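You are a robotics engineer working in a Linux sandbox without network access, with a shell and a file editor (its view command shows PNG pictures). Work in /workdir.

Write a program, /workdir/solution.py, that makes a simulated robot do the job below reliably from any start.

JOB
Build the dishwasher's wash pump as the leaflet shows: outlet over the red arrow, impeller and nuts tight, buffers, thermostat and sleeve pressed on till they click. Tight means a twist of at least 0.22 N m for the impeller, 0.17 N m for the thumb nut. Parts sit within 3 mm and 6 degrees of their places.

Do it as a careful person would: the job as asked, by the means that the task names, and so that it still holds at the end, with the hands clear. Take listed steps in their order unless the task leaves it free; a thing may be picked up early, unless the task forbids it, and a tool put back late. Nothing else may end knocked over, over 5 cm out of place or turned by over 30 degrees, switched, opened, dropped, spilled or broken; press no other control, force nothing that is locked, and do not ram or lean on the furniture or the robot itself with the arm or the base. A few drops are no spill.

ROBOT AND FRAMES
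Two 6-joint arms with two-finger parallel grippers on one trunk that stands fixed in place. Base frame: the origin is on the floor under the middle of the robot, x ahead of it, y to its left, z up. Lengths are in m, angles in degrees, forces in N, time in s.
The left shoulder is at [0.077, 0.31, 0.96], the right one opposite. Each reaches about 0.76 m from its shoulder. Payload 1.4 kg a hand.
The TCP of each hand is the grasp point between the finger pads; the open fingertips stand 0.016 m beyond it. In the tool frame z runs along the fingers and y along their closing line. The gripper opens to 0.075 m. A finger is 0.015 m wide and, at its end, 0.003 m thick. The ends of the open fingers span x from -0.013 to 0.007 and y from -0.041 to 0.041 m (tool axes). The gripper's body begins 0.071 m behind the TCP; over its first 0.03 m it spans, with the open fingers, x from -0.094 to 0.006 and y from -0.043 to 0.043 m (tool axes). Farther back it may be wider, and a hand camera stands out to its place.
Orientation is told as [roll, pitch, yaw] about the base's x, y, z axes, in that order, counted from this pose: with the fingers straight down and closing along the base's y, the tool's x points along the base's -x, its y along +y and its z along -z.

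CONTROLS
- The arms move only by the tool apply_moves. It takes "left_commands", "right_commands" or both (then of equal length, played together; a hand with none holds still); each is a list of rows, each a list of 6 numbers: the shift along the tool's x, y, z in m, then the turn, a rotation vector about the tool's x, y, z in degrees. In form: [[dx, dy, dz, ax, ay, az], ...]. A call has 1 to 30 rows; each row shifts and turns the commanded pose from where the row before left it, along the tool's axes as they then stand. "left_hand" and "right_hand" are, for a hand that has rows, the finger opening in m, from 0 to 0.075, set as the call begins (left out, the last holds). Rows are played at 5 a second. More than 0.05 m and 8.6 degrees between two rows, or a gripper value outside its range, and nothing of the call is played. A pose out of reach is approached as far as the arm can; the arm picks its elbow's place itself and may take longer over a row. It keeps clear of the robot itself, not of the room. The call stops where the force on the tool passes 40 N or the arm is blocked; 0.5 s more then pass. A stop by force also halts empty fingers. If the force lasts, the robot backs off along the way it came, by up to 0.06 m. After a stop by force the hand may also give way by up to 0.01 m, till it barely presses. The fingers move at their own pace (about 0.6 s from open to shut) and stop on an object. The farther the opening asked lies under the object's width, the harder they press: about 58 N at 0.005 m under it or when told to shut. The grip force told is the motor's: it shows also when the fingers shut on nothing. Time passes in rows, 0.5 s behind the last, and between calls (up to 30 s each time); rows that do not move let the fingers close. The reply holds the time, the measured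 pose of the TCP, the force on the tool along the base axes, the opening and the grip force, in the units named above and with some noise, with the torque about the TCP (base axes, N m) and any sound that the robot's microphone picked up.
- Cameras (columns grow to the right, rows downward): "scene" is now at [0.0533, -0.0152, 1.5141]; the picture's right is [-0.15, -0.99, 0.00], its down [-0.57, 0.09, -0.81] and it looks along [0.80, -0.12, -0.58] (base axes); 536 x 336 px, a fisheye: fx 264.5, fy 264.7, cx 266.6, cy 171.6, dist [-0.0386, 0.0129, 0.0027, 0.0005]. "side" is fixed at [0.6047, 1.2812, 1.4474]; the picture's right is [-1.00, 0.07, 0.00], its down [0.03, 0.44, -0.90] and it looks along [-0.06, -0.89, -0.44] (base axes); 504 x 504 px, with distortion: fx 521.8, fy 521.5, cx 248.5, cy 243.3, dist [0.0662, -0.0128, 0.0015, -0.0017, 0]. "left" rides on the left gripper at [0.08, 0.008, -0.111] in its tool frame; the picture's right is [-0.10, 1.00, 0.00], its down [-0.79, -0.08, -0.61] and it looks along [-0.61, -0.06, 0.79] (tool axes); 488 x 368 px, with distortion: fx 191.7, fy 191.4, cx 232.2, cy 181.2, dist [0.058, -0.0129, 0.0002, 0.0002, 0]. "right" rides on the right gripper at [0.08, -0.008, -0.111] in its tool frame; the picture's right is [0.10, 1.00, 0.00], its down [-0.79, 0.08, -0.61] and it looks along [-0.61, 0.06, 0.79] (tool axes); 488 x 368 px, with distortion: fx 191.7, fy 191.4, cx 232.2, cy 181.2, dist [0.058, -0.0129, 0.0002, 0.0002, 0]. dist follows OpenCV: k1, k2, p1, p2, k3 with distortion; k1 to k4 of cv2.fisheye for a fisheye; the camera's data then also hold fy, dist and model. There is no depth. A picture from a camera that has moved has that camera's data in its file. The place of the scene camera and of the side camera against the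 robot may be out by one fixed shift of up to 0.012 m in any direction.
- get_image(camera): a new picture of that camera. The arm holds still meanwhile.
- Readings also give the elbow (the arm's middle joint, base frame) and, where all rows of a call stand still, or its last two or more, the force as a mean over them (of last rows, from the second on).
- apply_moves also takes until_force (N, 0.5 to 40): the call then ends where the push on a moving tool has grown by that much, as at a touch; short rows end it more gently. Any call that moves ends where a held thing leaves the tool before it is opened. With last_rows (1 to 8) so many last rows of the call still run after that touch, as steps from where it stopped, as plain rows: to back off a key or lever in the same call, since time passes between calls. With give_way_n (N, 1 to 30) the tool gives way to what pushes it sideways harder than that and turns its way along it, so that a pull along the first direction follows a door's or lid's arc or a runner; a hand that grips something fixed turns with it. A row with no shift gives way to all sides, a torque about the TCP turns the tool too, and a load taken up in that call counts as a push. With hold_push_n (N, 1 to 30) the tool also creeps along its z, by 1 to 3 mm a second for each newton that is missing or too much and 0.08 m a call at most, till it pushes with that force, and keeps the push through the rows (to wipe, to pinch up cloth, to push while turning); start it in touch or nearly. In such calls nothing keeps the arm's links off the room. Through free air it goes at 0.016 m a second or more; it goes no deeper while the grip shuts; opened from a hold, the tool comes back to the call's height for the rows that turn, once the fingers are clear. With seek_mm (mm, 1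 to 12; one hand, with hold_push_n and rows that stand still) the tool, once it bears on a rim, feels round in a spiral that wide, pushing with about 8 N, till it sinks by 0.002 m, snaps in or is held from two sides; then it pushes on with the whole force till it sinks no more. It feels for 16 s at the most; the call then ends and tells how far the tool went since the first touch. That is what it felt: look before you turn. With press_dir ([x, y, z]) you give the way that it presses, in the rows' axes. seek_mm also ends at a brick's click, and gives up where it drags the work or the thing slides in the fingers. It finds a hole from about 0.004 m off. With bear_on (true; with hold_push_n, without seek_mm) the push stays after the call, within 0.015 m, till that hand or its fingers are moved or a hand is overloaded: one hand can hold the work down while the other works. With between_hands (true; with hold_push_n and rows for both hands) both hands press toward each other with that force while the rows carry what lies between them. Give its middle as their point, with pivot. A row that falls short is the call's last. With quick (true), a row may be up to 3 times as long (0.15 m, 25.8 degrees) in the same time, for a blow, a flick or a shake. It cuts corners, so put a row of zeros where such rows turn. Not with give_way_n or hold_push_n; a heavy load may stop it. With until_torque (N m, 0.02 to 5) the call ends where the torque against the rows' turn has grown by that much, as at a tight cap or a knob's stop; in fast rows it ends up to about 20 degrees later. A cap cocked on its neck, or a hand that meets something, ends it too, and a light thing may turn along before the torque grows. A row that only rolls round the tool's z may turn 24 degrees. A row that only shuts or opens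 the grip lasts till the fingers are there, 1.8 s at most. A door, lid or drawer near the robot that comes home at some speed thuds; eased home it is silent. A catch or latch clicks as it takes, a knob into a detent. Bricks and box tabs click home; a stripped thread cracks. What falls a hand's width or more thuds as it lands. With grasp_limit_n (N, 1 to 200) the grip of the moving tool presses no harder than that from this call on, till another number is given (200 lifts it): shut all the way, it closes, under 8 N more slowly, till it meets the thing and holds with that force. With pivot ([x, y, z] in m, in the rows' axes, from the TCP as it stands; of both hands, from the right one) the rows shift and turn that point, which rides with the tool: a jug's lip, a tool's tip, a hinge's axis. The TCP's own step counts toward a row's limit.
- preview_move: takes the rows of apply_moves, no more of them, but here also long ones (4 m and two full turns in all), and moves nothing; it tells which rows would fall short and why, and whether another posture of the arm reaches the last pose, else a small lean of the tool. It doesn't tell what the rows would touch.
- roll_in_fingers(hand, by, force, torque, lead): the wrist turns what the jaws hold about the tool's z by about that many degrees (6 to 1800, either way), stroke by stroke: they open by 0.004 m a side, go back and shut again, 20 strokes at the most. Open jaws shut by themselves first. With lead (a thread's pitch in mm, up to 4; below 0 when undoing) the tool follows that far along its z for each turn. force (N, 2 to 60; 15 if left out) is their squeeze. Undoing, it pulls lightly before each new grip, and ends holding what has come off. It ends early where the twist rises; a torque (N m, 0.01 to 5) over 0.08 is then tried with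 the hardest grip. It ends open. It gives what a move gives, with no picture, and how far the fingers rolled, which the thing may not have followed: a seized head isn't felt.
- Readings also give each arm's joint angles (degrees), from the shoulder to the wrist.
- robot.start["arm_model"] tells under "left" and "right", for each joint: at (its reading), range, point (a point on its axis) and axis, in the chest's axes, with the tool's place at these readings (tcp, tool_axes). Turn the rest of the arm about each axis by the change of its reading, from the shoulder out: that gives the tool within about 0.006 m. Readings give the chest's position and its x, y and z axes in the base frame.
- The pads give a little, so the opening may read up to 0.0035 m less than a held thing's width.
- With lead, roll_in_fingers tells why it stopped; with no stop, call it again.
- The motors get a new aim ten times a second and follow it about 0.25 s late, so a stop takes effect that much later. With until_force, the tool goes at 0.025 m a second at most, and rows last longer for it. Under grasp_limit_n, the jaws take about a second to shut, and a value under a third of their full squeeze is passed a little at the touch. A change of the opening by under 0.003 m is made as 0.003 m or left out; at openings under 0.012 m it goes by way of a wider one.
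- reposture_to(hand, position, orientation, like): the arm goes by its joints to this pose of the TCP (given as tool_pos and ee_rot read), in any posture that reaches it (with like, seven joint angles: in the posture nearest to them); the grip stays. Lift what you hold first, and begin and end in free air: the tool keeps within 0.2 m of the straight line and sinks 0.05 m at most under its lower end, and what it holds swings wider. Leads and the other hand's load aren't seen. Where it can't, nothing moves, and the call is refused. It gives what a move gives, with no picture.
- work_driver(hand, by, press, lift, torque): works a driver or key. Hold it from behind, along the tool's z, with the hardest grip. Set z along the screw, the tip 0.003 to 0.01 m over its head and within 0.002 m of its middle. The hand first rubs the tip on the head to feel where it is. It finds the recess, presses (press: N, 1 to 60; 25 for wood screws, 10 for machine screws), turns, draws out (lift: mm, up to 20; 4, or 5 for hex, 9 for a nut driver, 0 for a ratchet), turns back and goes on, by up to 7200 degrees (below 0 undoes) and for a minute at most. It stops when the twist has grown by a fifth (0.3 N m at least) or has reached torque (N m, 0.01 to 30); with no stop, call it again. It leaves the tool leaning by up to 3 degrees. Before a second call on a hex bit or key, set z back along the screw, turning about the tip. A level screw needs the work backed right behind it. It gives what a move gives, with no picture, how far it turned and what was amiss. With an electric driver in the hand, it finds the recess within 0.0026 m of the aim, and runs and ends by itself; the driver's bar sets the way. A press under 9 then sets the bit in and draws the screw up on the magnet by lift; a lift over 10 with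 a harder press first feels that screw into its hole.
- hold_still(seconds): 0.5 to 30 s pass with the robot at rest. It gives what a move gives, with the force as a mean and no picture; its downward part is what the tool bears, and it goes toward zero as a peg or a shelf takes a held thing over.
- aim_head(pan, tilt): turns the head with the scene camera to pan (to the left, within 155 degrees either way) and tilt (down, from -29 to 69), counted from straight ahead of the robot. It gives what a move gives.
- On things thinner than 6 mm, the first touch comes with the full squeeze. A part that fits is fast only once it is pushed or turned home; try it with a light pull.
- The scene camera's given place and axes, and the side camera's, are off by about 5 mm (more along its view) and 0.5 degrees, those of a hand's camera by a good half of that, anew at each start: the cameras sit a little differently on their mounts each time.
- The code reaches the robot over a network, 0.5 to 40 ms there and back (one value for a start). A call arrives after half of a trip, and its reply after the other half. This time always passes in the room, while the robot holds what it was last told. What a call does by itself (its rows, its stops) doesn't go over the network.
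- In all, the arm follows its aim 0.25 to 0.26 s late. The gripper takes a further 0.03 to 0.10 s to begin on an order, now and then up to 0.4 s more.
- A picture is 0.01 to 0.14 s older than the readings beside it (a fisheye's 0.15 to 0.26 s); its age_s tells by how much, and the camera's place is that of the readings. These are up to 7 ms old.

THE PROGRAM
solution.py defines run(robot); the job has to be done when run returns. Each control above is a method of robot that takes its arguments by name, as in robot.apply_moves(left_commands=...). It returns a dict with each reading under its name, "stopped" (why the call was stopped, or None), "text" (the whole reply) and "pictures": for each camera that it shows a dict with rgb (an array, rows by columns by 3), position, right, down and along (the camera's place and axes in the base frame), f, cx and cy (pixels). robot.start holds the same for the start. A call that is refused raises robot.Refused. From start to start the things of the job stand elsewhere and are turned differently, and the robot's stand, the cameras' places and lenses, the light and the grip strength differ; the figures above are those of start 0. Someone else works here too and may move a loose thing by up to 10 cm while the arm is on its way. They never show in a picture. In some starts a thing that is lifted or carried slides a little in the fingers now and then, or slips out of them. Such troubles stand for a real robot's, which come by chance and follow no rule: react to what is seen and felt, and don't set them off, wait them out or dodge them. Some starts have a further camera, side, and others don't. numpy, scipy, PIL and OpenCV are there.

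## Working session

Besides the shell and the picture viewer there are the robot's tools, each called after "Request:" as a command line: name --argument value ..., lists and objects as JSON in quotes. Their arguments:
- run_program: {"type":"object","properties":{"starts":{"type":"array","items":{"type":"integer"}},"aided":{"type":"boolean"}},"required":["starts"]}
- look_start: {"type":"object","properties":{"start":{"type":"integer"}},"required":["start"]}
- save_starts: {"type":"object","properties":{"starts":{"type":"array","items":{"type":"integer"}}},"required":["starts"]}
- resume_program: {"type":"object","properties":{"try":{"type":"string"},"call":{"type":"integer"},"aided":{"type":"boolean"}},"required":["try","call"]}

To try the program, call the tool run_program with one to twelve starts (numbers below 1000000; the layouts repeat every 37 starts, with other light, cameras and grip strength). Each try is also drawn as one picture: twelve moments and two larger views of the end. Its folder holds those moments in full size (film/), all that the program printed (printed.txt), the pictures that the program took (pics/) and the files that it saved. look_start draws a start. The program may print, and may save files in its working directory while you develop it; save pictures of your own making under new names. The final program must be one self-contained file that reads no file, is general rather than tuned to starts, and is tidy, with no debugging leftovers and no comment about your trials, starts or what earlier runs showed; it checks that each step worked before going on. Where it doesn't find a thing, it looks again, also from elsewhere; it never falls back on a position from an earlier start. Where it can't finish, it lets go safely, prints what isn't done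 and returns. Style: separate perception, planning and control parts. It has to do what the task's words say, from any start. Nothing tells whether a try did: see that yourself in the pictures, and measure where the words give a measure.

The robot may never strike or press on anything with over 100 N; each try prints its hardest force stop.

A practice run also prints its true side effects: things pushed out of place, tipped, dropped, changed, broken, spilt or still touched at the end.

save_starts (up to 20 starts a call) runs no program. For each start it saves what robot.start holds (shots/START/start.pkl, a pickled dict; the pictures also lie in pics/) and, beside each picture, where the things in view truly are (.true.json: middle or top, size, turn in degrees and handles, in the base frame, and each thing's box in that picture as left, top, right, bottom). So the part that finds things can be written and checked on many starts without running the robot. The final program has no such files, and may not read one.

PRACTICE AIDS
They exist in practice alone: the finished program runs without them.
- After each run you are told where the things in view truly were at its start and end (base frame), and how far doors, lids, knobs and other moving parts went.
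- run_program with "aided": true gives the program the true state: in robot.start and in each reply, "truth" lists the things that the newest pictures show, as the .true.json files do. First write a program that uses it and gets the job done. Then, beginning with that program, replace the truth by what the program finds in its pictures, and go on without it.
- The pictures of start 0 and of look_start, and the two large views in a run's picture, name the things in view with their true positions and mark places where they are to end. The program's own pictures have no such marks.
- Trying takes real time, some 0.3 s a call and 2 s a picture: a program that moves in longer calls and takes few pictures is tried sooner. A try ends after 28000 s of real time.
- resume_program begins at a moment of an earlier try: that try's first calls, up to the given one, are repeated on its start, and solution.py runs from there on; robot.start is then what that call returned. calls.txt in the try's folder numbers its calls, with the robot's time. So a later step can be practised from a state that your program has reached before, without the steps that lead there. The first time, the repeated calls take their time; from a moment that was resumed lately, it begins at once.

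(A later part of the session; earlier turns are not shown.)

```bash
cd /workdir; cat src/f_plan.py
```

```text
# =============================================================================================
# Planning: grips, viewpoints and routes that the arms can reach without touching anything
# =============================================================================================

PINCH = np.array([2., 0, 16.5])  # the point between the fingertips that is set on a part's axis
TOE = np.array([5.5, 0, 16.5])  # the fingertips' lowest corner when the hand leans forward
# How a part is held: its width, the fingertips' height on it, the squeeze (N), the room that
# each finger leaves on the way down, how far to the side of the part's axis the fingers close,
# and, for rubber that has to stay round, how little they close into it.
Hold = namedtuple('Hold', 'width tip squeeze room aside nip', defaults=(6., 0., 0.))
HOLDS = {
    'motor': Hold(7.7, 62, 50), 'buffer': Hold(22, 7, 40), 'capacitor': Hold(28, 34, 30),
    'slinger': Hold(15, 3.3, 10, 3.5, nip=2.2), 'seal plate': Hold(29.6, 5.3, 45),
    'seal seat': Hold(20.6, 7, 35), 'spring seal': Hold(23, 4, 40), 'impeller': Hold(52, 4, 34),
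    'gasket': Hold(4.5, -.8, 20, aside=43), 'heater tube': Hold(72, 17, 30),
    'guide ring': Hold(72, 5, 20), 'housing': Hold(29, 55, 50), 'nut': Hold(24, 5, 60),
    'sleeve': Hold(5.5, 31, 20, 5, aside=16.2), 'thermostat': Hold(14, 19, 55),
    'clamp ring': Hold(44, 2.5, 8),
}
LEANS = np.array([15, 8, 22, 29, 36, 42]) * DEG
HEADINGS = np.arange(0, 360, 15) * DEG
LEAST_GAP, LEAST_MARGIN, TRAVEL_GAP, ARM_GAP = 2., 4., 14., 15.
HOVER = 45.  # height from which a hand comes straight down on its work
ROW_SHIFT, ROW_TURN = 46., 8.2 * DEG
NO_POINTS = np.empty((0, 3))
TRUNK = np.array([(-10, 0, z, 125) for z in range(700, 1200, 60)], float)

# Where a part is to go: its pose on a base; the heights over that pose at which it is threaded
# onto or into something, and at which it is clear of everything; how far the hand must be free
# to turn it; and the height at which it is let go because the fingers find no room below.
Seat = namedtuple('Seat', 'base local gate clear twist drop', defaults=(0., 0., 0., 0.))
Plan = namedtuple('Plan', 'score side grip seat')


def opening_for(name, room=6.):
    hold = HOLDS[name]
    return min(hold.width + 2 * min(room, hold.room), FULL_OPENING)


def hover_for(name):
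    return max(HOVER, SHAPES[name].height + 15 - HOLDS[name].tip)


def grip_on(name, heading, lean, aside=0.):
    """A tool pose in the frame of an upright part."""
    tips = pose(Z * (HOLDS[name].tip + 4.5 * abs(np.sin(lean))), hand_axes(heading, lean))
    return tips @ pose(Y * aside - PINCH)


def grips_on(name, there):
    """Tool poses in the frame of a part that rests at this pose. Grips under one key differ
    only by a turn that leaves the part looking the same."""
    hold, folds = HOLDS[name], SHAPES[name].folds
    if tilt_of(there) > 60 * DEG:
        middle = pose(transform(there, Z * hold.tip) - 5.2 * Z)
        for way, lean in itertools.product((1, -1), range(-30, 45, 10)):
            tips = middle @ pose(axes=hand_axes(bearing(way * there[:3, 2]), lean * DEG))
            yield (way, lean), inverse(there) @ raised(tips, 5 * abs(np.sin(lean * DEG))) @ pose(-PINCH)
        return
    for heading, lean, aside in itertools.product(HEADINGS, LEANS, {hold.aside, -hold.aside}):
        kind = round(heading / DEG) % (360 // folds) if folds else 0
        yield (kind, lean, aside), grip_on(name, heading, lean, aside)


def stations(length):
    """Shares of a way that is `length` rows long, with short steps at both ends."""
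    result, left = [], length
    for stride in itertools.chain((.12, .45), itertools.repeat(.9)):
        if result and left < .03:
            break
        result.insert(0, left)
        left -= stride
    return np.array([result[0] / 3] * bool(result[0] > .45) + result) / length


def rows_between(a, b):
    gap = difference(b, a)
    return max(norm(gap[:3]) / ROW_SHIFT, norm(gap[3:]) / ROW_TURN, 1e-6)


def arm_balls(side, q, opening):
    """Balls (x, y, z, radius) that enclose an arm."""
    tool, places, _ = chain(side, q)
    links = np.r_[np.linspace(places[1], places[2], 5), np.linspace(places[2], places[3], 7),
                  places[4:5]]
    hand = np.array([(-44, 0, -120, 42), (88, 0, -117, 30), (40, 0, -120, 24)] + [
        (x, way * y, z, r) for way in (1, -1) for x, y, z, r in (
            (-18, 30, -68, 34), (-68, 30, -64, 36), (-18, opening / 2 + 4, -28, 26),
            (-3, opening / 2, 4, 14))])
    radii = np.repeat([44., 52., 44.], [5, 7, 1])
    return np.r_[np.c_[links, radii], np.c_[transform(tool, hand[:, :3]), hand[:, 3]]]


def gap_between(balls, others):
    return np.min(norm(balls[:, None, :3] - others[:, :3]) - balls[:, 3:] - others[:, 3])


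class Obstacles:
    """The things on the bench as a cloud of points, with the table and the leaflet."""

    def __init__(self, world, ignore=(), floor=0.):
        self.world, self.floor = world, floor  # floor: a layer over the table that is kept out of
        self.points = np.concatenate([NO_POINTS] + [
            transform(world.pose(thing), thing.shape.cloud) for thing in world.found()
            if thing not in ignore and not isinstance(thing.parent, Hand)])

    def gap(self, tool, pieces, load=NO_POINTS, fingertips=0.):
        """The least distance to anything from hulls and a load's points that ride with the tool.
        The fingertips may come nearer to the table by the given length."""
        world, load = self.world, transform(tool, load)
        corners = np.concatenate([transform(tool @ inverse(shift), hull.corners)
                                  for hull, shift in pieces] + [load])
        above = corners[:, 2] - world.support_height(corners) - self.floor
        above[norm(transform(inverse(tool), corners)[:, ::2] - PINCH[::2]) < 12] += fingertips
        x, y, z = transform(inverse(world.pose(world.bench)), corners).T
        leaflet = np.max([LEAFLET_FOOT + .15 * z - x, abs(y) - LEAFLET_SIDE, z - LEAFLET_TOP], axis=0)
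        near = self.points[np.all((self.points > corners.min(axis=0) - 30)
                                  & (self.points < corners.max(axis=0) + 30), axis=1)]
        gap = min(above.min(), leaflet.min(), 30, cloud_gap(near, tool, pieces))
        if len(load) and len(near):
            gap = min(gap, cKDTree(near).query(load, distance_upper_bound=30)[0].min() - 2)
        return gap


def cloud_gap(points, tool, pieces):
    local = transform(inverse(tool), points)
    return min(hull.distance(transform(shift, local)).min(initial=99) for hull, shift in pieces)


class Planner:
    """Chooses how to do each move; it moves nothing."""

    def __init__(self, world):
        self.world, self.arm_gap = world, ARM_GAP

    def body(self, side):
        """The hulls of a hand as it is now, and the points of what it holds."""
        hand = self.world.hands[side]
        load = [transform(thing.local, thing.shape.cloud[::3])
                for thing in self.world.things if thing.parent is hand]
        return gripper_pieces(hand.opening), np.concatenate([NO_POINTS] + load)

    def margin(self, side, tools):
        """How far the poses lie within the arm's reach and clear of the trunk."""
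        least = np.inf
        for tool in tools:
            q, margin = self.world.joints_for(side, tool)
            least = min(least, margin)
            if least < LEAST_MARGIN:
                break
            least = min(least, gap_between(arm_balls(side, q, 50)[8:], TRUNK) + 8)
        return least

    def tool_score(self, side, tool, opening, obstacles, rise):
        """How good a pose is to work in and to rise from; None if it can't be taken."""
        margin = self.margin(side, [tool, raised(tool, rise)])
        if margin < LEAST_MARGIN:
            return None
        pieces = gripper_pieces(opening)
        room = min(obstacles.gap(raised(tool, 2.5), pieces, fingertips=8),
                   obstacles.gap(raised(tool, 20), pieces))
        if room < LEAST_GAP:
            return None
        return 3 * np.log(min(room, 10)) + 1.5 * np.log(min(margin, 25))

    def strain(self, side, tool):
        """How far an arm is from its middle posture, and from the lean and the short reach at
        which it is stiffest."""
        return (.8 * abs(self.world.joints_for(side, tool)[0][4:]).sum() + 5 * abs(tilt_of(-tool) - LEANS[0])
                + (norm((tool[:3, 3] - shoulder(side))[:2]) / 330) ** 2)

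    def picking(self, side, name, grip, there, obstacles):
        """How good a grip is for taking up a part that rests at this pose; None if it won't do."""
        tool, pieces = there @ grip, gripper_pieces(opening_for(name))
        score = self.tool_score(side, tool, opening_for(name), obstacles, hover_for(name))
        points = transform(there, SHAPES[name].cloud)
        if score is None or min(cloud_gap(points, raised(tool, z), pieces)
                                for z in (0, 8, 16)) < (2 if name == 'motor' else -1.5):
            return None
        return score - self.strain(side, tool)

    def placing(self, side, name, grip, seat, obstacles):
        """The best of a seat's equivalent turns for a part held with this grip, and its score."""
        folds, best = SHAPES[name].folds, (None, None)
        if tilt_of(seat.local) > .1 or name == 'motor':
            turns = [0]
        elif folds and seat.base is not self.world.bench:
            turns = np.arange(folds) * 2 * np.pi / folds
        else:
            turns = HEADINGS
        above, rise = self.world.pose(seat.base), seat.clear + 20 - seat.drop
        for turn in turns:
            local = seat.local @ turned(Z * turn)
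            scores = []
            for twist in np.linspace(0, seat.twist, 1 + int(abs(seat.twist) / .5)):
                tool = raised(above @ local @ turned(Z * twist), seat.drop) @ grip
                scores.append(self.tool_score(side, tool, opening_for(name, 4), obstacles, rise))
                if scores[-1] is None:
                    break
            if scores[-1] is not None:
                score = min(scores) - self.strain(side, above @ local @ grip)
                if best[0] is None or score > best[0]:
                    best = score, seat._replace(local=local)
        return best

    def transfer(self, thing, there, seat):
        """The best way for one hand to bring a part from this pose to a seat, or None."""
        obstacles, plans = Obstacles(self.world, self.world.family(thing)), []
        for side in SIGN:
            picks = {}
            for key, grip in grips_on(thing.name, there):
                score = self.picking(side, thing.name, grip, there, obstacles)
                if score is not None and (key not in picks or score > picks[key][0]):
                    picks[key] = score, grip
            for score, grip in picks.values():
                there_score, chosen = self.placing(side, thing.name, grip, seat, obstacles)
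                if chosen:
                    plans.append(Plan(score + there_score, side, grip, chosen))
        return max(plans, key=lambda plan: plan.score, default=None)

    def touch(self, thing, spots, opening):
        """The best way to set the fingertips on a thing, or None. Each spot is a point in the
        thing's frame, a heading of the hand in the room and a bonus."""
        there, plans = self.world.pose(thing), []
        obstacles = Obstacles(self.world, [thing] + [thing.parent] * (thing.parent is not self.world.motor))
        for side, (spot, heading, bonus), lean in itertools.product(SIGN, spots, LEANS):
            tool = pose(transform(there, spot), hand_axes(heading, lean)) @ pose(-TOE)
            score = self.tool_score(side, tool, opening, obstacles, HOVER)
            if score is not None:
                plans.append(Plan(score + bonus - 2 * self.strain(side, tool), side, inverse(there) @ tool, None))
        return max(plans, key=lambda plan: plan.score, default=None)

    def twist_range(self, side, thing, tool_at):
        """The angles between which a hand can turn a part on its seat, with a half turn at most."""
        obstacles, ends = Obstacles(self.world, [thing]), [0., 0.]
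        for _, (k, step) in itertools.product(range(17), enumerate((-10 * DEG, 10 * DEG))):
            if ends[1] - ends[0] < 175 * DEG and self.tool_score(
                    side, tool_at(ends[k] + step, 0), opening_for(thing.name, 5), obstacles, 8) is not None:
                ends[k] += step
        return ends

    def free_places(self, thing, towards):
        """Clear, level places on the bench for a part, those nearest to a point first."""
        world = self.world
        grid = np.stack(np.meshgrid(np.arange(TABLE_FRONT, LEAFLET_FOOT, 10.),
                                    np.arange(-450, 451, 10.), 0), -1).reshape(-1, 3)
        grid = grid[grid[:, 0] > TABLE_FRONT + thing.shape.radius + 12]
        spots, radius = transform(world.pose(world.bench), grid), thing.shape.radius
        spots[:, 2] = world.support_height(spots)
        others = Obstacles(world, [thing] + world.trays).points[:, :2]
        room = cKDTree(others).query(spots[:, :2])[0] - radius
        off_motor = np.max(abs(transform(inverse(world.pose(world.motor)), spots)[:, :2]) - BASE_HALF, axis=1)
        free = (room > 12) & (off_motor > radius + 12) & (abs(world.tray_margin(spots)) > radius + 14)
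        spots, cost = spots[free], (norm((spots - towards)[:, :2]) - 3 * np.minimum(room, 40))[free]
        while len(spots):
            best = spots[cost.argmin()]
            yield best
            apart = norm(spots - best) > 45
            spots, cost = spots[apart], cost[apart]

    def detour(self, thing, seat):
        """A move to a free place from which the part can go on to its seat, or None."""
        world, there = self.world, self.world.pose(thing)
        ways = resting_ways(thing.name)
        rests = ways[0][::3] if tilt_of(there) > 60 * DEG else ways[-1][:1]
        for towards in ((330, 0, 0), (380, 260, 0), (380, -260, 0)):
            for spot in itertools.islice(self.free_places(thing, towards), 4):
                for rest in rests:
                    local = inverse(world.pose(world.bench)) @ pose(spot) @ rest
                    if tilt_of(there) > 60 * DEG:
                        spin = np.arctan2(there[2, 1], there[2, 0]) - np.arctan2(local[2, 1], local[2, 0])
                        local = local @ turned(-Z * spin)
                    plan = self.transfer(thing, there, Seat(world.bench, local))
                    if plan and self.transfer(thing, world.pose(world.bench) @ plan.seat.local, seat):
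                        return plan
        return None

    def straight(self, side, start, goal, pace=1.):
        """Joint path along a straight line between two true tool poses."""
        solved = [self.world.joints_for(side, between(start, goal, share))
                  for share in stations(rows_between(start, goal) / pace)]
        if min(margin for _, margin in solved) < -6:
            raise Crowded('a pose is out of reach')
        return [q for q, _ in solved]

    def swing(self, side, start, goal):
        """Joint path on which all joints turn in step."""
        tools = [forward(side, q) for q in np.linspace(start, goal, 7)]
        length = 6 * max(rows_between(a, b) for a, b in zip(tools, tools[1:]))
        return [start + share * (goal - start) for share in stations(length)]

    def arms_gap(self, side, q):
        other = self.world.hands[OTHER[side]]
        return gap_between(arm_balls(side, q, self.world.hands[side].opening),
                           arm_balls(other.side, other.q, other.opening))

    def keep_apart(self, paths):
        """Do the arms stay clear of each other when they follow their paths together?"""
        if len(paths) < 2:
            return True
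        balls = [[arm_balls(side, q, FULL_OPENING) for q in path] for side, path in paths.items()]
        return all(gap_between(*(own[min(k, len(own) - 1)] for own in balls)) > self.arm_gap
                   for k in range(max(map(len, balls))))

    def above(self, side, tool, level):
        """The pose at a higher level over a tool pose, drawn in or out as the arm's reach asks."""
        inward = polar(1, bearing(shoulder(side) - tool[:3, 3]))
        lifted = raised(tool, max(level - tool[2, 3], 0))
        for shift in (0, 10, -10, 20, -20, 35, -35, 50, -50) if level > tool[2, 3] + HOVER else (0,):
            if self.world.joints_for(side, pose(inward * shift) @ lifted)[1] > -4 * (not shift):
                return pose(inward * shift) @ lifted
        return None

    def route(self, side, goal):
        """Joint path up, across and down to a tool pose, as low as is safe; None if none is."""
        world, hand = self.world, self.world.hands[side]
        unseen = max((part.shape.height for part in world.parts if part.parent is None), default=0)
        start, body, obstacles = world.pose(hand), self.body(side), Obstacles(world, floor=unseen)
        apart = min(self.arm_gap, self.arms_gap(side, hand.q) - 1)
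        roomiest, ends = (LEAST_GAP + 2, None), [start, goal]
        for level in min(start[2, 3], goal[2, 3]) + np.r_[0:301:25]:
            higher = [self.above(side, end, level) for end in (start, goal)]
            ends = [old if new is None else new for old, new in zip(ends, higher)]
            first, last = (world.joints_for(side, end)[0] for end in ends)
            across, room = np.linspace(first, last, int(2 * rows_between(*ends)) + 2), np.inf
            for q in across[np.argsort(np.arange(len(across)) * .618 % 1)][::-1]:
                room = min(room, obstacles.gap(world.tool_at(side, q), *body))
                if room <= roomiest[0]:
                    break
            else:
                up = self.straight(side, start, ends[0]) if ends[0][2, 3] > start[2, 3] else []
                down = self.straight(side, ends[1], goal) if ends[1][2, 3] > goal[2, 3] else []
                path = up + self.swing(side, first, last) + down
                if all(self.arms_gap(side, q) > apart for q in path):
                    roomiest = room, path
                    if room > TRAVEL_GAP:
                        break
        return roomiest[1]

    def aimed(self, side, target, distance, heading, lean, ahead=14 * DEG, aside=0., roll=0.):
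        """The tool pose in which the hand's camera has the target at the given angles from z."""
        axes = hand_axes(heading, lean) @ rotation(Z * roll)
        sight = axes @ rotation(X * aside) @ rotation(-Y * ahead) @ Z
        return pose(target - distance * sight - axes @ self.world.cameras[side].local[:3, 3], axes)

    def viewpoint(self, side, target, distance, turn=0.):
        """A pose from which a hand's camera looks at the target as steeply as it can."""
        obstacles, body = Obstacles(self.world), self.body(side)
        heading = .6 * bearing(target - shoulder(side)) + turn
        for farther, lean in itertools.product((0, 50, 100), np.arange(0, 65, 5) * DEG):
            tool = self.aimed(side, target, distance + farther, heading, lean)
            if self.margin(side, [tool]) > 8 and obstacles.gap(tool, *body) > 25:
                return tool
        return None

    def lookout(self, side, thing, tools):
        """A pose from which one hand watches what the other holds; `tools` are the poses that
        the other hand takes in its work, the most delicate one first."""
        world, worker = self.world, self.world.hands[OTHER[side]]
        joints = [world.joints_for(worker.side, tool)[0] for tool in tools]
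        balls = np.concatenate([arm_balls(worker.side, q, worker.opening + 10) for q in joints])
        there = tools[0] @ inverse(world.pose(worker)) @ world.pose(thing)
        target = there[:3, 3]
        own_sight = target - transform(tools[0], world.cameras[worker.side].local[:3, 3])
        radial, now = bearing(target - shoulder(side)), world.pose(world.hands[side])
        choices = [(now, 1.15)] + [
            (self.aimed(side, target, distance, radial + turn * DEG, lean * DEG, 8 * DEG,
                        aside * DEG, roll * DEG), 1.)
            for distance, turn, lean, (aside, roll) in itertools.product(
                (175, 210, 250, 310), range(-75, 76, 25), (25, 42, 58),
                ((0, 0), (30, 0), (-30, 0), (0, 60), (0, -60)))]
        ranked = []
        for tool, bonus in choices:
            q, margin = world.joints_for(side, tool)
            if margin > 6 and gap_between(arm_balls(side, q, FULL_OPENING), np.r_[balls, TRUNK[:1]]) > self.arm_gap + 8:
                sight = target - transform(tool, world.cameras[side].local[:3, 3])
                crossing = norm(np.cross(sight, own_sight)) / norm(sight) / norm(own_sight)
                ranked.append((bonus * crossing * 200 / norm(sight), tool))
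        obstacles, pieces, best = Obstacles(world), gripper_pieces(FULL_OPENING), (.15, None)
        for score, tool in sorted(ranked, key=lambda r: -r[0]):
            if score > best[0] and self.margin(side, [tool]) > 6 and obstacles.gap(tool, pieces) > 20:
                camera = tool @ world.cameras[side].local
                shown = self.share_shown(thing.shape, there, camera, [
                    (tools[0], gripper_pieces(worker.opening)), (tool, gripper_pieces(FULL_OPENING, False))])
                best = max(best, (score * shown, tool), key=lambda r: r[0])
        return best[1]

    def in_sight(self, side, thing):
        """Would a hand's camera show a thing well from where it is?"""
        world = self.world
        camera = world.pose(world.cameras[side])
        grippers = [(world.pose(hand), gripper_pieces(hand.opening, hand.side != side))
                    for hand in world.hands.values()]
        return (norm(world.place(thing) - camera[:3, 3]) < 370
                and self.share_shown(thing.shape, world.pose(thing), camera, grippers) > .15)

    @staticmethod
    def share_shown(shape, there, camera, grippers):
        """How much of a part's edges a camera would see past the grippers."""
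        eye = transform(inverse(there), camera[:3, 3])
        points = shape.edges(eye, .02)[0]
        points = transform(there, points[~shape.hides(points, eye)])
        seen = transform(inverse(camera), points)
        shown = np.all(abs(seen[:, :2]) < seen[:, 2:] * (1.05, .82), axis=1)
        for tool, pieces in grippers:
            for hull, shift in pieces:
                local = shift @ inverse(tool)
                shown &= ~hull.hides(transform(local, points), transform(local, camera[:3, 3]), .8)
        return shown.mean()
```

```bash
cd /workdir; cat src/g_control.py src/h_moves.py
```

```text
# =============================================================================================
# Control: joint moves that make up for friction and softness
# =============================================================================================

ROWS_PER_CALL = 30
LONGEST_LEAD = 114.  # of the aim over the tool; with much more the arm counts as blocked
FRICTION = np.array([.3, .8, .7, .5, .4, .4]) * DEG  # how far each joint trails its aim
STIFFNESS = np.array([1.25, 1.25, 1.25, .29, .29, .29]) / DEG  # N m per radian


class Arm:
    """One arm's readings and aims, as joint angles."""

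    def __init__(self, side, reply):
        self.side = side
        self.q = self.aim = reported_joints(reply, side)
        self.trail = {-1: -FRICTION.copy(), 1: FRICTION.copy()}
        self.sense = np.zeros(6)

    def expected_trail(self, sense):
        return np.where(sense > 0, self.trail[1], self.trail[-1])

    def aims_along(self, path):
        """Aims under which the joints follow a path; also which way each joint moved last."""
        aim, last, sense, aims = self.aim, self.q, np.zeros(6), []
        for q in path:
            moving = abs(q - last) > .03 * DEG
            sense = np.where(moving, np.sign(q - last), sense)
            last = np.where(moving, q, last)
            aim = np.where(sense != 0, last + self.expected_trail(sense), aim)
            aims.append(aim)
        return aims, sense

    def learn_trail(self, sense):
        """After a move through free air, how far the joints trail shows their friction."""
        surprise = np.clip(self.aim - self.q - self.expected_trail(sense), -.4 * DEG, .4 * DEG)
        for way, trail in self.trail.items():
            trail += surprise * np.where(sense == way, .7, .15) * (sense != 0)

    def lead_for(self, q, force, point):
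        """How far the aims must lie ahead of q to push with a force at a point of the tool."""
        slope = jacobian(self.side, q, transform(forward(self.side, q), point))
        return slope[:3].T @ force / 1000 / STIFFNESS

    def lead(self):
        """How far the aim lies ahead of the tool."""
        return norm(difference(forward(self.side, self.aim), forward(self.side, self.q))[:3])

    def rows_to(self, aims, quick):
        """Rows of apply_moves that lead through the aims."""
        rows, last = [], forward(self.side, self.aim)
        for aim in aims:
            goal = forward(self.side, aim)
            gap = difference(goal, last)
            count = int(max(norm(gap[:3]) / 49.5, norm(gap[3:]) / (8.55 * DEG)) / (3 if quick else 1)) + 1
            for step in [between(last, goal, (k + 1) / count) for k in range(count)]:
                change = inverse(last) @ step
                rows.append(np.r_[change[:3, 3] / 1000, rotation_vector(change[:3, :3]) / DEG])
                last = step
            self.aim = aim
        return [row.tolist() for row in rows]


class Rig:
    """The robot's controls; every reply is passed on to the world's estimate."""

    def __init__(self, robot, world):
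        self.robot, self.world = robot, world
        self.arms = {side: Arm(side, robot.start) for side in SIGN}
        self.reply, self.clicks = robot.start, 0
        self.take(robot.start)

    def take(self, reply):
        self.reply = reply
        self.clicks += any(sound in str(reply.get('heard')) for sound in ('snap', 'click'))
        for side, arm in self.arms.items():
            q = reported_joints(reply, side)
            arm.sense = np.where(abs(q - arm.q) > .15 * DEG, np.sign(q - arm.q), arm.sense)
            arm.q = q
            self.world.joints_moved(side, q, arm.sense, reply[side + '_grip_width'] * 1000)
        return reply

    def play(self, aims, **options):
        """Plays aims for one arm or both."""
        rows = {side: self.arms[side].rows_to(aims[side], options.get('quick')) for side in aims}
        length = max(map(len, rows.values()))
        for first in range(0, length, ROWS_PER_CALL):
            commands = {side + '_commands': (own + [[0.] * 6] * (length - len(own)))
                        [first:first + ROWS_PER_CALL] for side, own in rows.items()}
            reply = self.take(self.robot.apply_moves(**commands, **options))
            if reply['stopped'] or any('out of reach' in key for key in reply):
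                note('cut', reply['stopped'], [(k, v) for k, v in reply.items() if 'reach' in k])
                for side in aims:
                    self.settle_aim(side)
                if not reply['stopped']:
                    raise Crowded('a move fell short')
                raise (Slipped if 'left the tool' in reply['stopped'] else Trouble)(reply['stopped'])

    def glide(self, paths, free=True, opening=None, **options):
        """Moves along joint paths; `free` says that nothing can be in the way."""
        plans = {side: self.arms[side].aims_along(path) for side, path in paths.items()}
        if opening is not None:
            options.update({side + '_hand': opening / 1000 for side in paths})
        self.play({side: aims for side, (aims, _) in plans.items()}, **options)
        for side, (_, sense) in plans.items() if free else ():
            self.arms[side].learn_trail(sense)

    def settle_aim(self, side):
        """Makes the robot's own aim equal to the one kept here."""
        arm = self.arms[side]
        tool = forward(side, arm.q)
        angles = Rotation.from_matrix(tool[:3, :3] @ FINGERS_DOWN).as_euler('xyz', degrees=True)
        arm.aim = arm.q
        try:
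            self.take(self.robot.reposture_to(hand=side, position=(tool[:3, 3] / 1000).tolist(),
                                              orientation=angles.tolist()))
        except self.robot.Refused:
            pass

    def ease(self, side):
        """Takes the push off a tool that bears on something."""
        arm = self.arms[side]
        for _ in range(3):
            lead = arm.aim - arm.q
            self.play({side: [arm.q + lead / 2, arm.q]})
            if abs(lead).max() < 4 * DEG:
                break

    def grip(self, side, opening, squeeze=None):
        """Sets the fingers' opening and returns the one that they reach."""
        options = {side + '_hand': opening / 1000}
        if squeeze:
            options['grasp_limit_n'] = squeeze
        try:
            self.play({side: [self.arms[side].aim] * 2}, **options)
        except Slipped:
            self.play({side: [self.arms[side].aim] * 2}, **options)
        return self.world.hands[side].opening

    def force(self, side):
        """The push on the tool, as a mean if the last rows stood still."""
        return np.array(self.reply.get(side + '_mean force', self.reply[side + '_ft_force']))

    def twist(self, side):
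        """The torque (N m) that resists the tool's turning clockwise about the vertical."""
        return self.reply[side + '_torque'][2]

    def picture(self, name):
        picture = self.robot.get_image(camera=name)['pictures'][name]
        camera = self.world.cameras[name]
        if name == 'scene':
            camera.local, self.world.known = reported_camera(picture), {}
        return View(picture, camera)

    def head_picture(self, pan, tilt):
        self.take(self.robot.aim_head(pan=pan, tilt=tilt))
        self.take(self.robot.hold_still(seconds=.5))
        return self.picture('scene')


# =============================================================================================
# Skills: moving the hands and looking
# =============================================================================================

JOINT_SETS = [list(joints) for count in range(1, 7) for joints in itertools.combinations(range(6), count)]
# Places over a tray (x, y in the bench's frame, for the left side), distances and turns to look from.
SURVEY = [(-85, 320, 330, 0), (55, 290, 260, -10), (-110, 420, 240, 15), (-130, 260, 230, -10),
          (40, 440, 260, 10), (-150, 80, 260, 0), (-30, 300, 210, 30), (60, 120, 280, 0)]


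class Mover:
    """Moves of the hands, and the looks that keep the estimate up to date."""

    def __init__(self, robot):
        self.world = World(robot.start)
        self.rig, self.planner = Rig(robot, self.world), Planner(self.world)

    def tool(self, side):
        return self.world.pose(self.world.hands[side])

    def held(self, side):
        return next((t for t in self.world.things if t.parent is self.world.hands[side]), None)

    def look(self, side, *wanted, seek=False):
        """Takes a picture with a hand's camera; with `seek`, also looks for the lost parts."""
        finder = Finder(self.world, self.rig.picture(side))
        merits = finder.update([thing for thing in wanted if thing.parent is not None])
        if seek:
            finder.find([part for part in self.world.parts if part.parent is None])
        return merits

    def watch(self, thing, *others):
        """Looks at a thing with each hand's camera that has it in sight; its best merit."""
        merits = [self.look(side, thing, *others).get(thing, 0) for side in SIGN
                  if thing.parent is not None and self.planner.in_sight(side, thing)]
        return max(merits, default=0)

    def slide(self, side, tool, pace=1., free=True, opening=None):
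        path = self.planner.straight(side, self.tool(side), tool, pace)
        self.rig.glide({side: path}, free, opening)

    def lift(self, side, height, pace=1.):
        """Straight up, as far toward this height as the arm reaches."""
        for share in (1, .75, .5, .25):
            goal = raised(self.tool(side), height * share)
            if self.world.joints_for(side, goal)[1] > -4:
                return self.slide(side, goal, pace)

    def go(self, side, tool, opening=None):
        """Travels to a pose. If need be the other arm makes way, and this one goes round by its parking place."""
        path = self.planner.route(side, tool)
        for hindrance in (OTHER[side], side, OTHER[side]):
            if path is None and self.park(hindrance):
                path = self.planner.route(side, tool)
        if path is None:
            raise Crowded('there is no free way for the %s arm' % side)
        self.rig.glide({side: path}, opening=opening)

    def go_both(self, tools, opening=None):
        """Both arms travel, at the same time if their ways keep apart."""
        paths = {side: self.planner.route(side, tool) for side, tool in tools.items()}
        if None not in paths.values() and self.planner.keep_apart(paths):
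            return self.rig.glide(paths, opening=opening)
        for side in sorted(tools, key=lambda side: paths[side] is None):
            self.go(side, tools[side], opening)

    @staticmethod
    def parking(side):
        return pose((250, 520 * SIGN[side], 990), hand_axes(35 * DEG * SIGN[side], 15 * DEG))

    def park(self, side):
        """Takes an arm out of the way, if need be after a step aside. True if it could."""
        sidesteps = [pose((x, y * SIGN[side], z)) @ self.tool(side)
                     for x, y, z in ((0, 90, 20), (-60, 40, 20), (-40, 0, 70), (40, 60, 20))]
        for sidestep in [None] + sidesteps:
            if sidestep is not None:
                reachable = self.planner.margin(side, [sidestep]) > LEAST_MARGIN
                path = self.planner.route(side, sidestep) if reachable else None
                if path is None:
                    continue
                self.rig.glide({side: path})
            path = self.planner.route(side, self.parking(side))
            if path is not None:
                self.rig.glide({side: path})
                return True
        return False

    def creep(self, side, point, twist, radius=0., free=True):
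        """A small move of a point that rides with the hand, by the joints that make it most
        exactly. The turn about the vertical counts as it shows at the given radius."""
        world, arm = self.world, self.rig.arms[side]
        base, true = world.arm_frame(side), arm.q + world.hands[side].bend(world.state, arm.q)
        slope = np.kron(np.eye(2), base[:3, :3]) @ jacobian(side, true, transform(inverse(base), point))
        weights = np.array([1, 1, .4, 14, 14, radius + 3])
        slope, wanted = slope * weights[:, None], twist * weights
        options = []
        for joints in JOINT_SETS:
            step = np.zeros(6)
            step[joints] = np.linalg.solve(slope[:, joints].T @ slope[:, joints] + 20 * np.eye(len(joints)),
                                           slope[:, joints].T @ wanted)
            turning_back = step * (arm.aim - arm.q) < 0
            scatter = np.where(turning_back, (.2, .1, .1, .07, .07, .07), .03) * (step != 0) * DEG
            options.append((norm(slope @ step - wanted) ** 2 + norm(norm(slope.T) * scatter) ** 2, step))
        step, before = min(options, key=lambda option: option[0])[1], arm.q
        self.rig.glide({side: [arm.q + step * share for share in ((.7, 1) if twist[2] < -2 else (1,))]}, free)
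        note('creep', twist[:3], 'dq', step / DEG, 'miss', (arm.q - before - step) / DEG, (slope @ (arm.q - before) - wanted)[:3] / weights[:3])

    def push(self, side, tool, force, point):
        """Aims at a pose and pushes beyond it with a force that acts at a point of the tool."""
        arm = self.rig.arms[side]
        q = self.world.joints_for(side, tool)[0]
        lead = arm.lead_for(arm.q, force, point)
        aim = q + lead + np.clip(lead + q - arm.q, arm.trail[-1], arm.trail[1])
        self.rig.play({side: [(arm.aim + aim) / 2, aim, aim, aim]})

    def find_bench(self):
        """Takes the arms out of the head's view and finds the trays and the motor."""
        world, rig = self.world, self.rig
        for side in SIGN:
            Fitter(world, View(rig.robot.start['pictures'][side], world.cameras[side])).fit(
                [world.hands[side].fingers])
            rig.settle_aim(side)
        rig.glide({side: self.planner.straight(side, self.tool(side), pose((0, 80 * sign, 10)) @ self.parking(side))
                   for side, sign in SIGN.items()})
        if not any(find_bench(world, view) and Finder(world, view).find_motor() for view in self.head_views()):
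            raise Trouble('the bench with the motor is not in sight')

    def head_views(self):
        for pan, tilt in ((0, 62), (0, 50), (25, 55), (-25, 55)):
            yield self.rig.head_picture(pan, tilt)

    def find_motor(self):
        """Makes sure of the motor's place from the head, and looks for it if it has been moved."""
        world = self.world
        self.go_both({side: self.parking(side) for side in SIGN})
        for view in self.head_views():
            finder, before = Finder(world, view), world.snapshot()
            if finder.merit(world.motor) > SEEN:
                return
            world.restore(before)
            if finder.find_motor():
                return
        raise Trouble('the motor is not in sight')

    def survey(self, enough):
        """Looks over the bench from one place after another till `enough` says so."""
        world = self.world
        for x, y, distance, turn in SURVEY:
            tools = {side: self.planner.viewpoint(
                side, transform(world.pose(world.bench), (x, y * sign, 0)), distance, turn * sign * DEG)
                for side, sign in SIGN.items()}
            tools = {side: tool for side, tool in tools.items() if tool is not None}
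            for group in [tools] if y > 200 else [{side: tool} for side, tool in tools.items()]:
                if group and not enough():
                    self.go_both(group, FULL_OPENING)
                    for side in group:
                        self.look(side, seek=True)
                    note('survey missing', [p.name for p in world.parts if p.parent is None])

    def inspect(self, side, thing, distance=230., turn=0.):
        """Takes a look at a thing from near by; its merit there."""
        middle = transform(self.world.pose(thing), thing.shape.middle)
        tool = self.planner.viewpoint(side, middle, distance, turn)
        if tool is None:
            return 0
        self.go(side, tool)
        return self.look(side, thing).get(thing, 0)
```

```bash
cd /workdir; cat src/i_skills.py
```

```text
# =============================================================================================
# Skills: taking, threading, pressing and screwing
# =============================================================================================

LEADING = {'housing': 41.}  # height on a part of the holes that are threaded, if not at its foot
THREADED = 3.2  # depth under its gate from which a part counts as threaded
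FIRM_PUSH = 34.  # N as read, for what has to click
SNUG = .17  # N m as read, from which a thread no longer runs freely
TIGHT = {'impeller': .22, 'nut': .17}  # N m
FRICTION_TORQUE = .16  # N m that the arm's friction may add to a reading


class Builder(Mover):
    """What the hands do with the parts."""

    def __init__(self, robot):
        super().__init__(robot)
        self.origins = {}  # where on the bench each part was last taken up

    def approach(self, side, thing, grip, opening, leeway=1.):
        """Brings the fingers down to a pose on a thing that rests somewhere.
        False if the thing turns out to lie elsewhere."""
        world, planned, merit = self.world, self.world.pose(thing), 0

        def miss(height):
            goal = raised(world.pose(thing) @ grip, height)
            return difference(goal @ pose(PINCH), self.tool(side) @ pose(PINCH))

        def correct(height, tries, free):
            for _ in range(tries):
                twist = miss(height)
                if norm(twist[:2]) < leeway and abs(twist[2]) < 1:
                    break
                self.creep(side, transform(self.tool(side), PINCH), twist * (1, 1, 1, free, free, 0), free=free)

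        top = transform(planned, thing.shape.cloud)[:, 2].max()
        clear = max(top + 6 - transform(planned @ grip, PINCH)[2], 9)
        for height, move in ((max(HOVER, clear + 9), self.go), (clear, self.slide)):
            move(side, raised(world.pose(thing) @ grip, height), opening=opening)
            merit = max(merit, self.look(side, thing).get(thing, 0))
            moved = difference(world.pose(thing), planned) if thing.parent else np.full(6, np.inf)
            if norm(moved[:3]) > 12 or norm(moved[3:]) > 15 * DEG or thing is world.motor and merit < SEEN:
                return False
        if merit < GONE:
            return False
        correct(clear - 2, 3, True)
        if leeway < 1:
            self.look(side, thing)
            correct(clear - 4, 3, True)
            correct(max(clear - 8, 0), 1, False)
        if miss(0)[2] < -3:
            self.slide(side, pose(miss(0)[:3]) @ self.tool(side), .5, free=False)
        leeway = 1.5
        correct(0, 3, False)
        note('at grip', thing.name, miss(0)[:3], miss(0)[3:] / DEG)
        if miss(0)[2] < -3:
            raise Trouble('the fingers came down on something')
        return True

    def pick(self, side, thing, grip):
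        """Takes hold of a thing that rests somewhere. False if it turns out to lie elsewhere."""
        opening = opening_for(thing.name)
        if not self.approach(side, thing, grip, opening, min(1., (opening - HOLDS[thing.name].width) / 6)):
            return False
        if thing.parent is self.world.bench:
            self.origins[thing] = thing.local
        self.take_hold(side, thing)
        return True

    def nip(self, side, hold):
        """Closes the fingers just a little into a piece of rubber; returns their opening."""
        asked = wanted = hold.width - hold.nip
        for retry in range(6):
            if retry:
                self.rig.grip(side, hold.width + 3.5)
            width = self.rig.grip(side, asked, hold.squeeze)
            note('nip', asked, width, self.rig.reply[side + '_finger_force'])
            if abs(width - wanted) < 1:
                break
            asked += .5 * np.sign(wanted - width)
        return width

    def take_hold(self, side, thing):
        """Shuts the fingers on a thing, which centres it between them."""
        world, hand, hold = self.world, self.world.hands[side], HOLDS[thing.name]
        width = self.nip(side, hold) if hold.nip else self.rig.grip(side, 0, hold.squeeze)
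        note('gripped', thing.name, width, self.rig.reply[side + '_finger_force'])
        if not max(hold.width - 7, 1) < width < hold.width + 3:
            self.rig.grip(side, opening_for(thing.name))
            raise Trouble('the fingers did not close on the %s' % thing.name)
        hand.width = width
        world.attach(thing, hand)
        world.loosen(thing, np.r_[.4, 2, .2, np.array([2, .5, 2]) * DEG], 6 * DEG)
        if hold.nip:
            thing.shape = thing.shape.squashed(thing.local[1, :3], width / hold.width)
        axis = thing.local[:3, 2]
        level = rotation(np.cross(axis, axis * (1, 0, 1)))
        aside = hold.aside * np.sign(thing.local[1, 3])
        goal = pose(thing.local[:3, 3] * (1, 0, 1) + Y * aside, level @ thing.local[:3, :3])
        world.constrain(thing, hand, goal, [1, 3 if abs(axis[2]) > abs(axis[0]) else 5],
                        np.array([.2 + .02 * hold.aside, (.5 + .05 * hold.aside) * DEG]))

    def check_hold(self, side, thing, merit=1.):
        """The fingers shut when a part slips out; a lightly nipped one has to be seen."""
        hand = self.world.hands[side]
        if hand.opening < hand.width - 3 or HOLDS[thing.name].nip and merit < GONE * .7:
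            raise Slipped('the %s slipped out of the fingers' % thing.name)

    def let_go(self, side, thing, seat):
        """Opens the fingers and leaves a thing where it is on its seat."""
        self.rig.grip(side, min(self.world.hands[side].opening + 10, FULL_OPENING))
        self.leave(thing, seat)

    def leave(self, thing, seat):
        """From now on a thing rests on its seat."""
        world = self.world
        world.attach(thing, seat.base)
        if seat.base is world.bench:
            world.loosen(thing, spread(1, 4, 5, 1))
            world.constrain(thing, seat.base, seat.local, [2, 3, 4], spread(0, .2, .3, 0)[2:5])
        else:
            world.loosen(thing, spread(1.5, 1, 3, .5))
            goal = raised(self.as_turned(thing, seat).local, self.height(thing, seat))
            world.constrain(thing, seat.base, goal, [0, 1, 3, 4], spread(.8, 0, 1.5, 0)[[0, 1, 3, 4]])

    def as_turned(self, thing, seat):
        """Of a seat's equivalent turns, the one that a thing has now."""
        spin = bearing((inverse(seat.local) @ self.world.relative(thing, seat.base))[:, 0])
        if thing.shape.folds:
            spin = wrap(spin * thing.shape.folds) / -thing.shape.folds + spin
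        return seat._replace(local=seat.local @ turned(Z * spin))

    def offset(self, thing, seat, height=0.):
        """The twist that would bring a thing to this height over its seat, and the point on the
        thing for which it is told."""
        lead = pose(Z * LEADING.get(thing.name, 0))
        here = self.world.pose(thing) @ lead
        goal = self.world.pose(seat.base) @ self.as_turned(thing, seat).local
        return difference(raised(goal, height) @ lead, here), here[:3, 3]

    def height(self, thing, seat):
        return -self.offset(thing, seat)[0][2]

    def threaded(self, thing, seat):
        """Is a thing on its way down its seat, so that it can't fall off?"""
        twist = self.offset(thing, seat)[0]
        return (norm(twist[:2]) < 5 and norm(twist[3:]) < 15 * DEG
                and -6 < -twist[2] < (seat.clear if seat.drop else seat.gate - THREADED + 1))

    def tool_over(self, thing, seat, height):
        """The pose of the hand that holds a thing at this height over its seat."""
        return raised(self.world.pose(seat.base) @ seat.local, height) @ inverse(thing.local)

    def bring(self, side, thing, seat):
        """Carries a held thing over its seat, with the other hand's camera placed to watch.
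        True if the motor shows there, or what has been fitted to it."""
        world, other = self.world, OTHER[side]
        tools = [self.tool_over(thing, seat, height) for height in (seat.gate + 3, 0, seat.clear + HOVER)]
        tools += [self.tool_over(thing, seat._replace(local=seat.local @ turned(Z * share * seat.twist)), 0)
                  for share in (.5, 1)]
        lookout = self.planner.lookout(other, thing, tools)
        goals = {side: self.tool_over(thing, seat, seat.clear + 20)}
        if lookout is None or rows_between(lookout, self.tool(other)) > .01:
            goals[other] = self.parking(other) if lookout is None else lookout
        self.go_both(goals)
        self.check_hold(side, thing)
        world.loosen(thing, SLIDE)
        seen = [self.look(camera, thing, world.motor) for camera in SIGN if self.planner.in_sight(camera, thing)]
        self.check_hold(side, thing, max((merits.get(thing, 0) for merits in seen), default=1))
        twist = self.offset(thing, seat, seat.clear + 20)[0]
        pump = [merits[member] for merits in seen for member in world.family(world.motor)
                if member in merits and member.shape.radius > 30]
        note('brought', twist[:3], twist[3:] / DEG, [fmt(m.get(thing, -1)) for m in seen], [fmt(m) for m in pump])
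        if norm(twist[3:]) > 12 * DEG or norm(twist[:3]) > 15:
            raise Trouble('the %s has shifted in the fingers' % thing.name)
        return max(pump, default=1) > GONE

    def steer(self, side, thing, seat, height, free=False):
        """One small move of a held thing toward a height on its seat's axis; how far it is left
        off that axis."""
        radius = 56. * bool(thing.shape.folds and seat.gate)
        twist, point = self.offset(thing, seat, height)
        twist[2] = min(twist[2], max(twist[2] - 1, 0))
        self.creep(side, point, twist, radius, free)
        self.check_hold(side, thing)
        twist = self.offset(thing, seat)[0]
        note('steer', height, 'h', -twist[2], twist[:2], twist[3:] / DEG, self.rig.force(side))
        return np.hypot(norm(twist[:2]), radius * twist[5])

    def sink(self, side, thing, seat, goal, stride, beyond=4.):
        """Lets a held thing down to a height, in strides so short that the soft arm presses only
        lightly on what stops it. True if it got there."""
        aim = height = self.height(thing, seat)
        while height > goal:
            aim = max(min(aim, height) - stride, goal - beyond, height - max(stride, 5))
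            self.steer(side, thing, seat, aim, free=beyond < 2)
            before, height = height, self.height(thing, seat)
            if height > max(before - .5, goal) and before - aim > min(beyond, 4) - .1:
                return False
        return True

    def align(self, side, thing, seat):
        """Brings a held thing exactly onto its seat's axis, a little over the gate."""
        self.sink(side, thing, seat, seat.gate + 9.5, 14, 1.5)
        for height, leeway in ((seat.gate + 5, .6), (seat.gate + 2.2, .3)):
            self.world.loosen(thing, SLIDE / 4)
            self.watch(thing)
            for _ in range(4):
                if self.steer(side, thing, seat, height, free=True) < leeway:
                    break

    def wiggle(self, side, thing, seat, reach):
        """Rubs a held thing to and fro on what it has caught on, till it sinks. True if it did."""
        start, pull = self.height(thing, seat), 1.2
        lead = transform(thing.local, Z * LEADING.get(thing.name, 0))
        for k in range(12):
            target = polar(reach * (.6 + k / 28), 2.6 * k)
            way = (target + self.offset(thing, seat)[0][:3]) * (1, 1, 0)
            way /= norm(way) + 1e-9
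            swing = turned(Z * .4 * DEG * reach * np.sin(1.7 * k) * bool(thing.shape.folds))
            turn = self.as_turned(thing, seat)
            tool = self.tool_over(thing, turn._replace(local=turn.local @ swing), start - 1.5)
            self.push(side, pose(target) @ tool, way * pull - Z * 2, lead)
            self.check_hold(side, thing)
            twist = self.offset(thing, seat)[0]
            note('wiggle', k, 'h', -twist[2], 'at', -twist[:2], 'for', target[:2], 'pull', pull, self.rig.force(side))
            if -twist[2] < start - 2.2:
                return True
            pull = np.clip(pull + .3 * (target + twist[:3]) @ way, 0, 4)
        return False

    def thread(self, side, thing, seat):
        """Gets a held thing onto or into what begins at its seat's gate."""
        for reach in (1.6, 2.2, 1.6, 3.):
            self.align(side, thing, seat)
            for rubbed in (False, True):
                if self.sink(side, thing, seat, seat.gate - THREADED, 2.5):
                    if rubbed or norm(self.offset(thing, seat)[0][:2]) > 2.5:
                        self.world.loosen(thing, SLIDE)
                        self.watch(thing)
                    if self.threaded(thing, seat):
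                        note('THREADED', thing.name)
                        return
                if not self.wiggle(side, thing, seat, reach):
                    break
            self.rig.ease(side)
            self.lift(side, 10, .5)
            self.world.loosen(thing, SLIDE)
        raise Trouble('the %s does not go on' % thing.name)

    def run_down(self, side, thing, seat, loose):
        """Lets a threaded part down as far as it goes; a `loose` one must get to its seat."""
        stride = 5 if HOLDS[thing.name].nip else 8
        for _ in range(4):
            if (self.sink(side, thing, seat, 1.2, stride) or not loose or self.height(thing, seat) < 3.7
                    or not self.wiggle(side, thing, seat, 1.6)):
                break
        note('down', self.height(thing, seat))

    def press(self, side, point, most, way=12.):
        """Pushes down at a point of the tool, harder and harder till something clicks, the push
        reaches so many newtons, or the tool has come to rest beyond the expected way."""
        rig, start, clicks, force, felt, depth = self.rig, self.tool(side), self.rig.clicks, 3., 0., 0.
        while max(force, felt) < most and rig.clicks == clicks:
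            self.push(side, raised(start, -depth - 1.5), -Z * force, point)
            before, depth = depth, max(start[2, 3] - self.tool(side)[2, 3], 0)
            felt, room = norm(rig.force(side)), LONGEST_LEAD / rig.arms[side].lead() - 1
            if way + force / 6 < depth < before + 1.5 or depth > way + 10 or room < .03:
                break
            note('press', force, rig.force(side), difference(self.tool(side), start)[:3], difference(self.tool(side), start)[3:] / DEG)
            force += min(np.clip((most + 2 - felt) / 3, 1, 3.5 if depth < before + 3 else 1), room * force)
        rig.ease(side)
        note('eased', rig.force(side))

    def poke(self, thing, spots, opening, most):
        """Presses on a part with the fingertips."""
        plan = self.planner.touch(thing, spots, opening)
        if plan is None:
            raise Trouble('the fingers find no way to the %s' % thing.name)
        note('poke', thing.name, plan.side, 'lean', tilt_of(-plan.grip) / DEG)
        side = plan.side
        if self.approach(side, thing, raised(plan.grip, 2.5), opening and opening + 7, .7):
            if opening:
                self.rig.grip(side, opening)
            for depth in (0, 1.5, 3, 4.5):
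                here, goal = (tool @ pose(TOE) for tool in (self.tool(side), self.world.pose(thing) @ plan.grip))
                twist = difference(raised(goal, -depth), here) * (1, 1, 1, 0, 0, 0)
                note('feel', depth, twist[:3], self.rig.force(side))
                if depth and twist[2] < -3:
                    break
                self.creep(side, here[:3, 3], twist, free=False)
            self.press(side, TOE, most)
            self.world.loosen(thing, spread(.3, 3, 2, 0))
        return side

    def turn(self, side, path, force):
        """Follows the joint path of a turn while pushing down; the torque that is left at its end."""
        arm = self.rig.arms[side]
        aims = arm.aims_along(path)[0]
        pushing = [aim + arm.lead_for(q, -Z * force, PINCH) for q, aim in zip(path, aims)]
        self.rig.play({side: pushing + aims[-1:]}, quick=True)
        return self.rig.twist(side)

    def screw(self, side, thing, seat):
        """Screws a held part on, stroke by stroke, and tightens it. The squeeze is such that the
        fingers slip before the thread comes to harm. The hand ends up holding the part."""
        world, rig = self.world, self.rig
        seat, grip = self.as_turned(thing, seat), inverse(thing.local)

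        def tool_at(angle, height):
            return raised(world.pose(seat.base) @ seat.local @ turned(Z * angle), height) @ grip

        def arc(start, end, height):
            return [world.joints_for(side, tool_at(start + share * (end - start), height))[0]
                    for share in stations(abs(end - start) / (2.9 * ROW_TURN))]

        low, high = self.planner.twist_range(side, thing, tool_at)
        note('range', low / DEG, high / DEG, 'lean', tilt_of(-self.tool(side)) / DEG)
        if high - low < 35 * DEG:
            raise Trouble('the hand has no room to turn the %s' % thing.name)
        if min(self.planner.arms_gap(side, q) for q in arc(low, high, 0)) < self.planner.arm_gap:
            self.park(OTHER[side])
        angle, total, strokes, snug_turn, torques = 0., 0., 0, 0., [0., 0.]
        while min(torques[-2:]) < TIGHT[thing.name] + FRICTION_TORQUE:
            if total > 4500 * DEG:
                raise Trouble('the %s does not get tight' % thing.name)
            if angle < low + 5 * DEG:
                if strokes % 3 == 0:
                    self.look(side, thing)
                self.leave(thing, seat)
                rig.glide({side: [rig.arms[side].q] * 2 + arc(angle, high, self.height(thing, seat))},
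                          opening=HOLDS[thing.name].width + 9, quick=True)
                self.take_hold(side, thing)
                angle, strokes = high, strokes + 1
            snug = max(torques[-2:]) > SNUG and self.height(thing, seat) < 3.5
            step = min(angle - low, 15 * DEG if snug else np.inf)
            torques.append(self.turn(side, arc(angle, angle - step, self.height(thing, seat) - .5), 2.5 * (not snug)))
            angle, total, snug_turn = angle - step, total + step, snug_turn + step * snug
            note('tighten' if snug else 'turn', total / DEG, 'h', self.height(thing, seat), 'tq', rig.reply[side + '_torque'], 'lag', difference(tool_at(angle, 0), self.tool(side))[[0, 1, 5]] / (1, 1, DEG), 'w', world.hands[side].opening, rig.reply[side + '_finger_force'], true_of(thing))
            if snug_turn > 240 * DEG and np.mean(torques[-8:]) > TIGHT[thing.name] + FRICTION_TORQUE / 2:
                break
        rig.ease(side)

    def drag(self, side, place):
        """Slides the held motor over the mat to a place, pulling as hard as that takes, and
        upward as well to ease its friction."""
        start = self.tool(side)
        way = (place - self.world.place(self.world.motor)) * (1, 1, 0)
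        along, pull, done = way / norm(way), 9., 0.
        for _ in range(40):
            if done > norm(way) - 4 or pull > 19:
                break
            ahead = min(done + 10, norm(way))
            self.push(side, pose(along * ahead) @ start, (along + .7 * Z) * pull, PINCH)
            done = (self.tool(side) - start)[:3, 3] @ along
            pull += np.clip(.2 * (ahead - done), -2, 1.5)
        note('dragged', done, norm(way), pull)
        self.push(side, pose(along * done) @ start, 0 * X, PINCH)

    def put_down(self, side, thing, seat):
        """Sets a held thing down on the bench."""
        self.go(side, self.tool_over(thing, seat, 18))
        self.check_hold(side, thing)
        self.look(side, thing)
        self.sink(side, thing, seat, -1, 6, 3)
        self.rig.ease(side)
        self.let_go(side, thing, seat)
        self.lift(side, hover_for(thing.name))
        self.look(side, thing)
```

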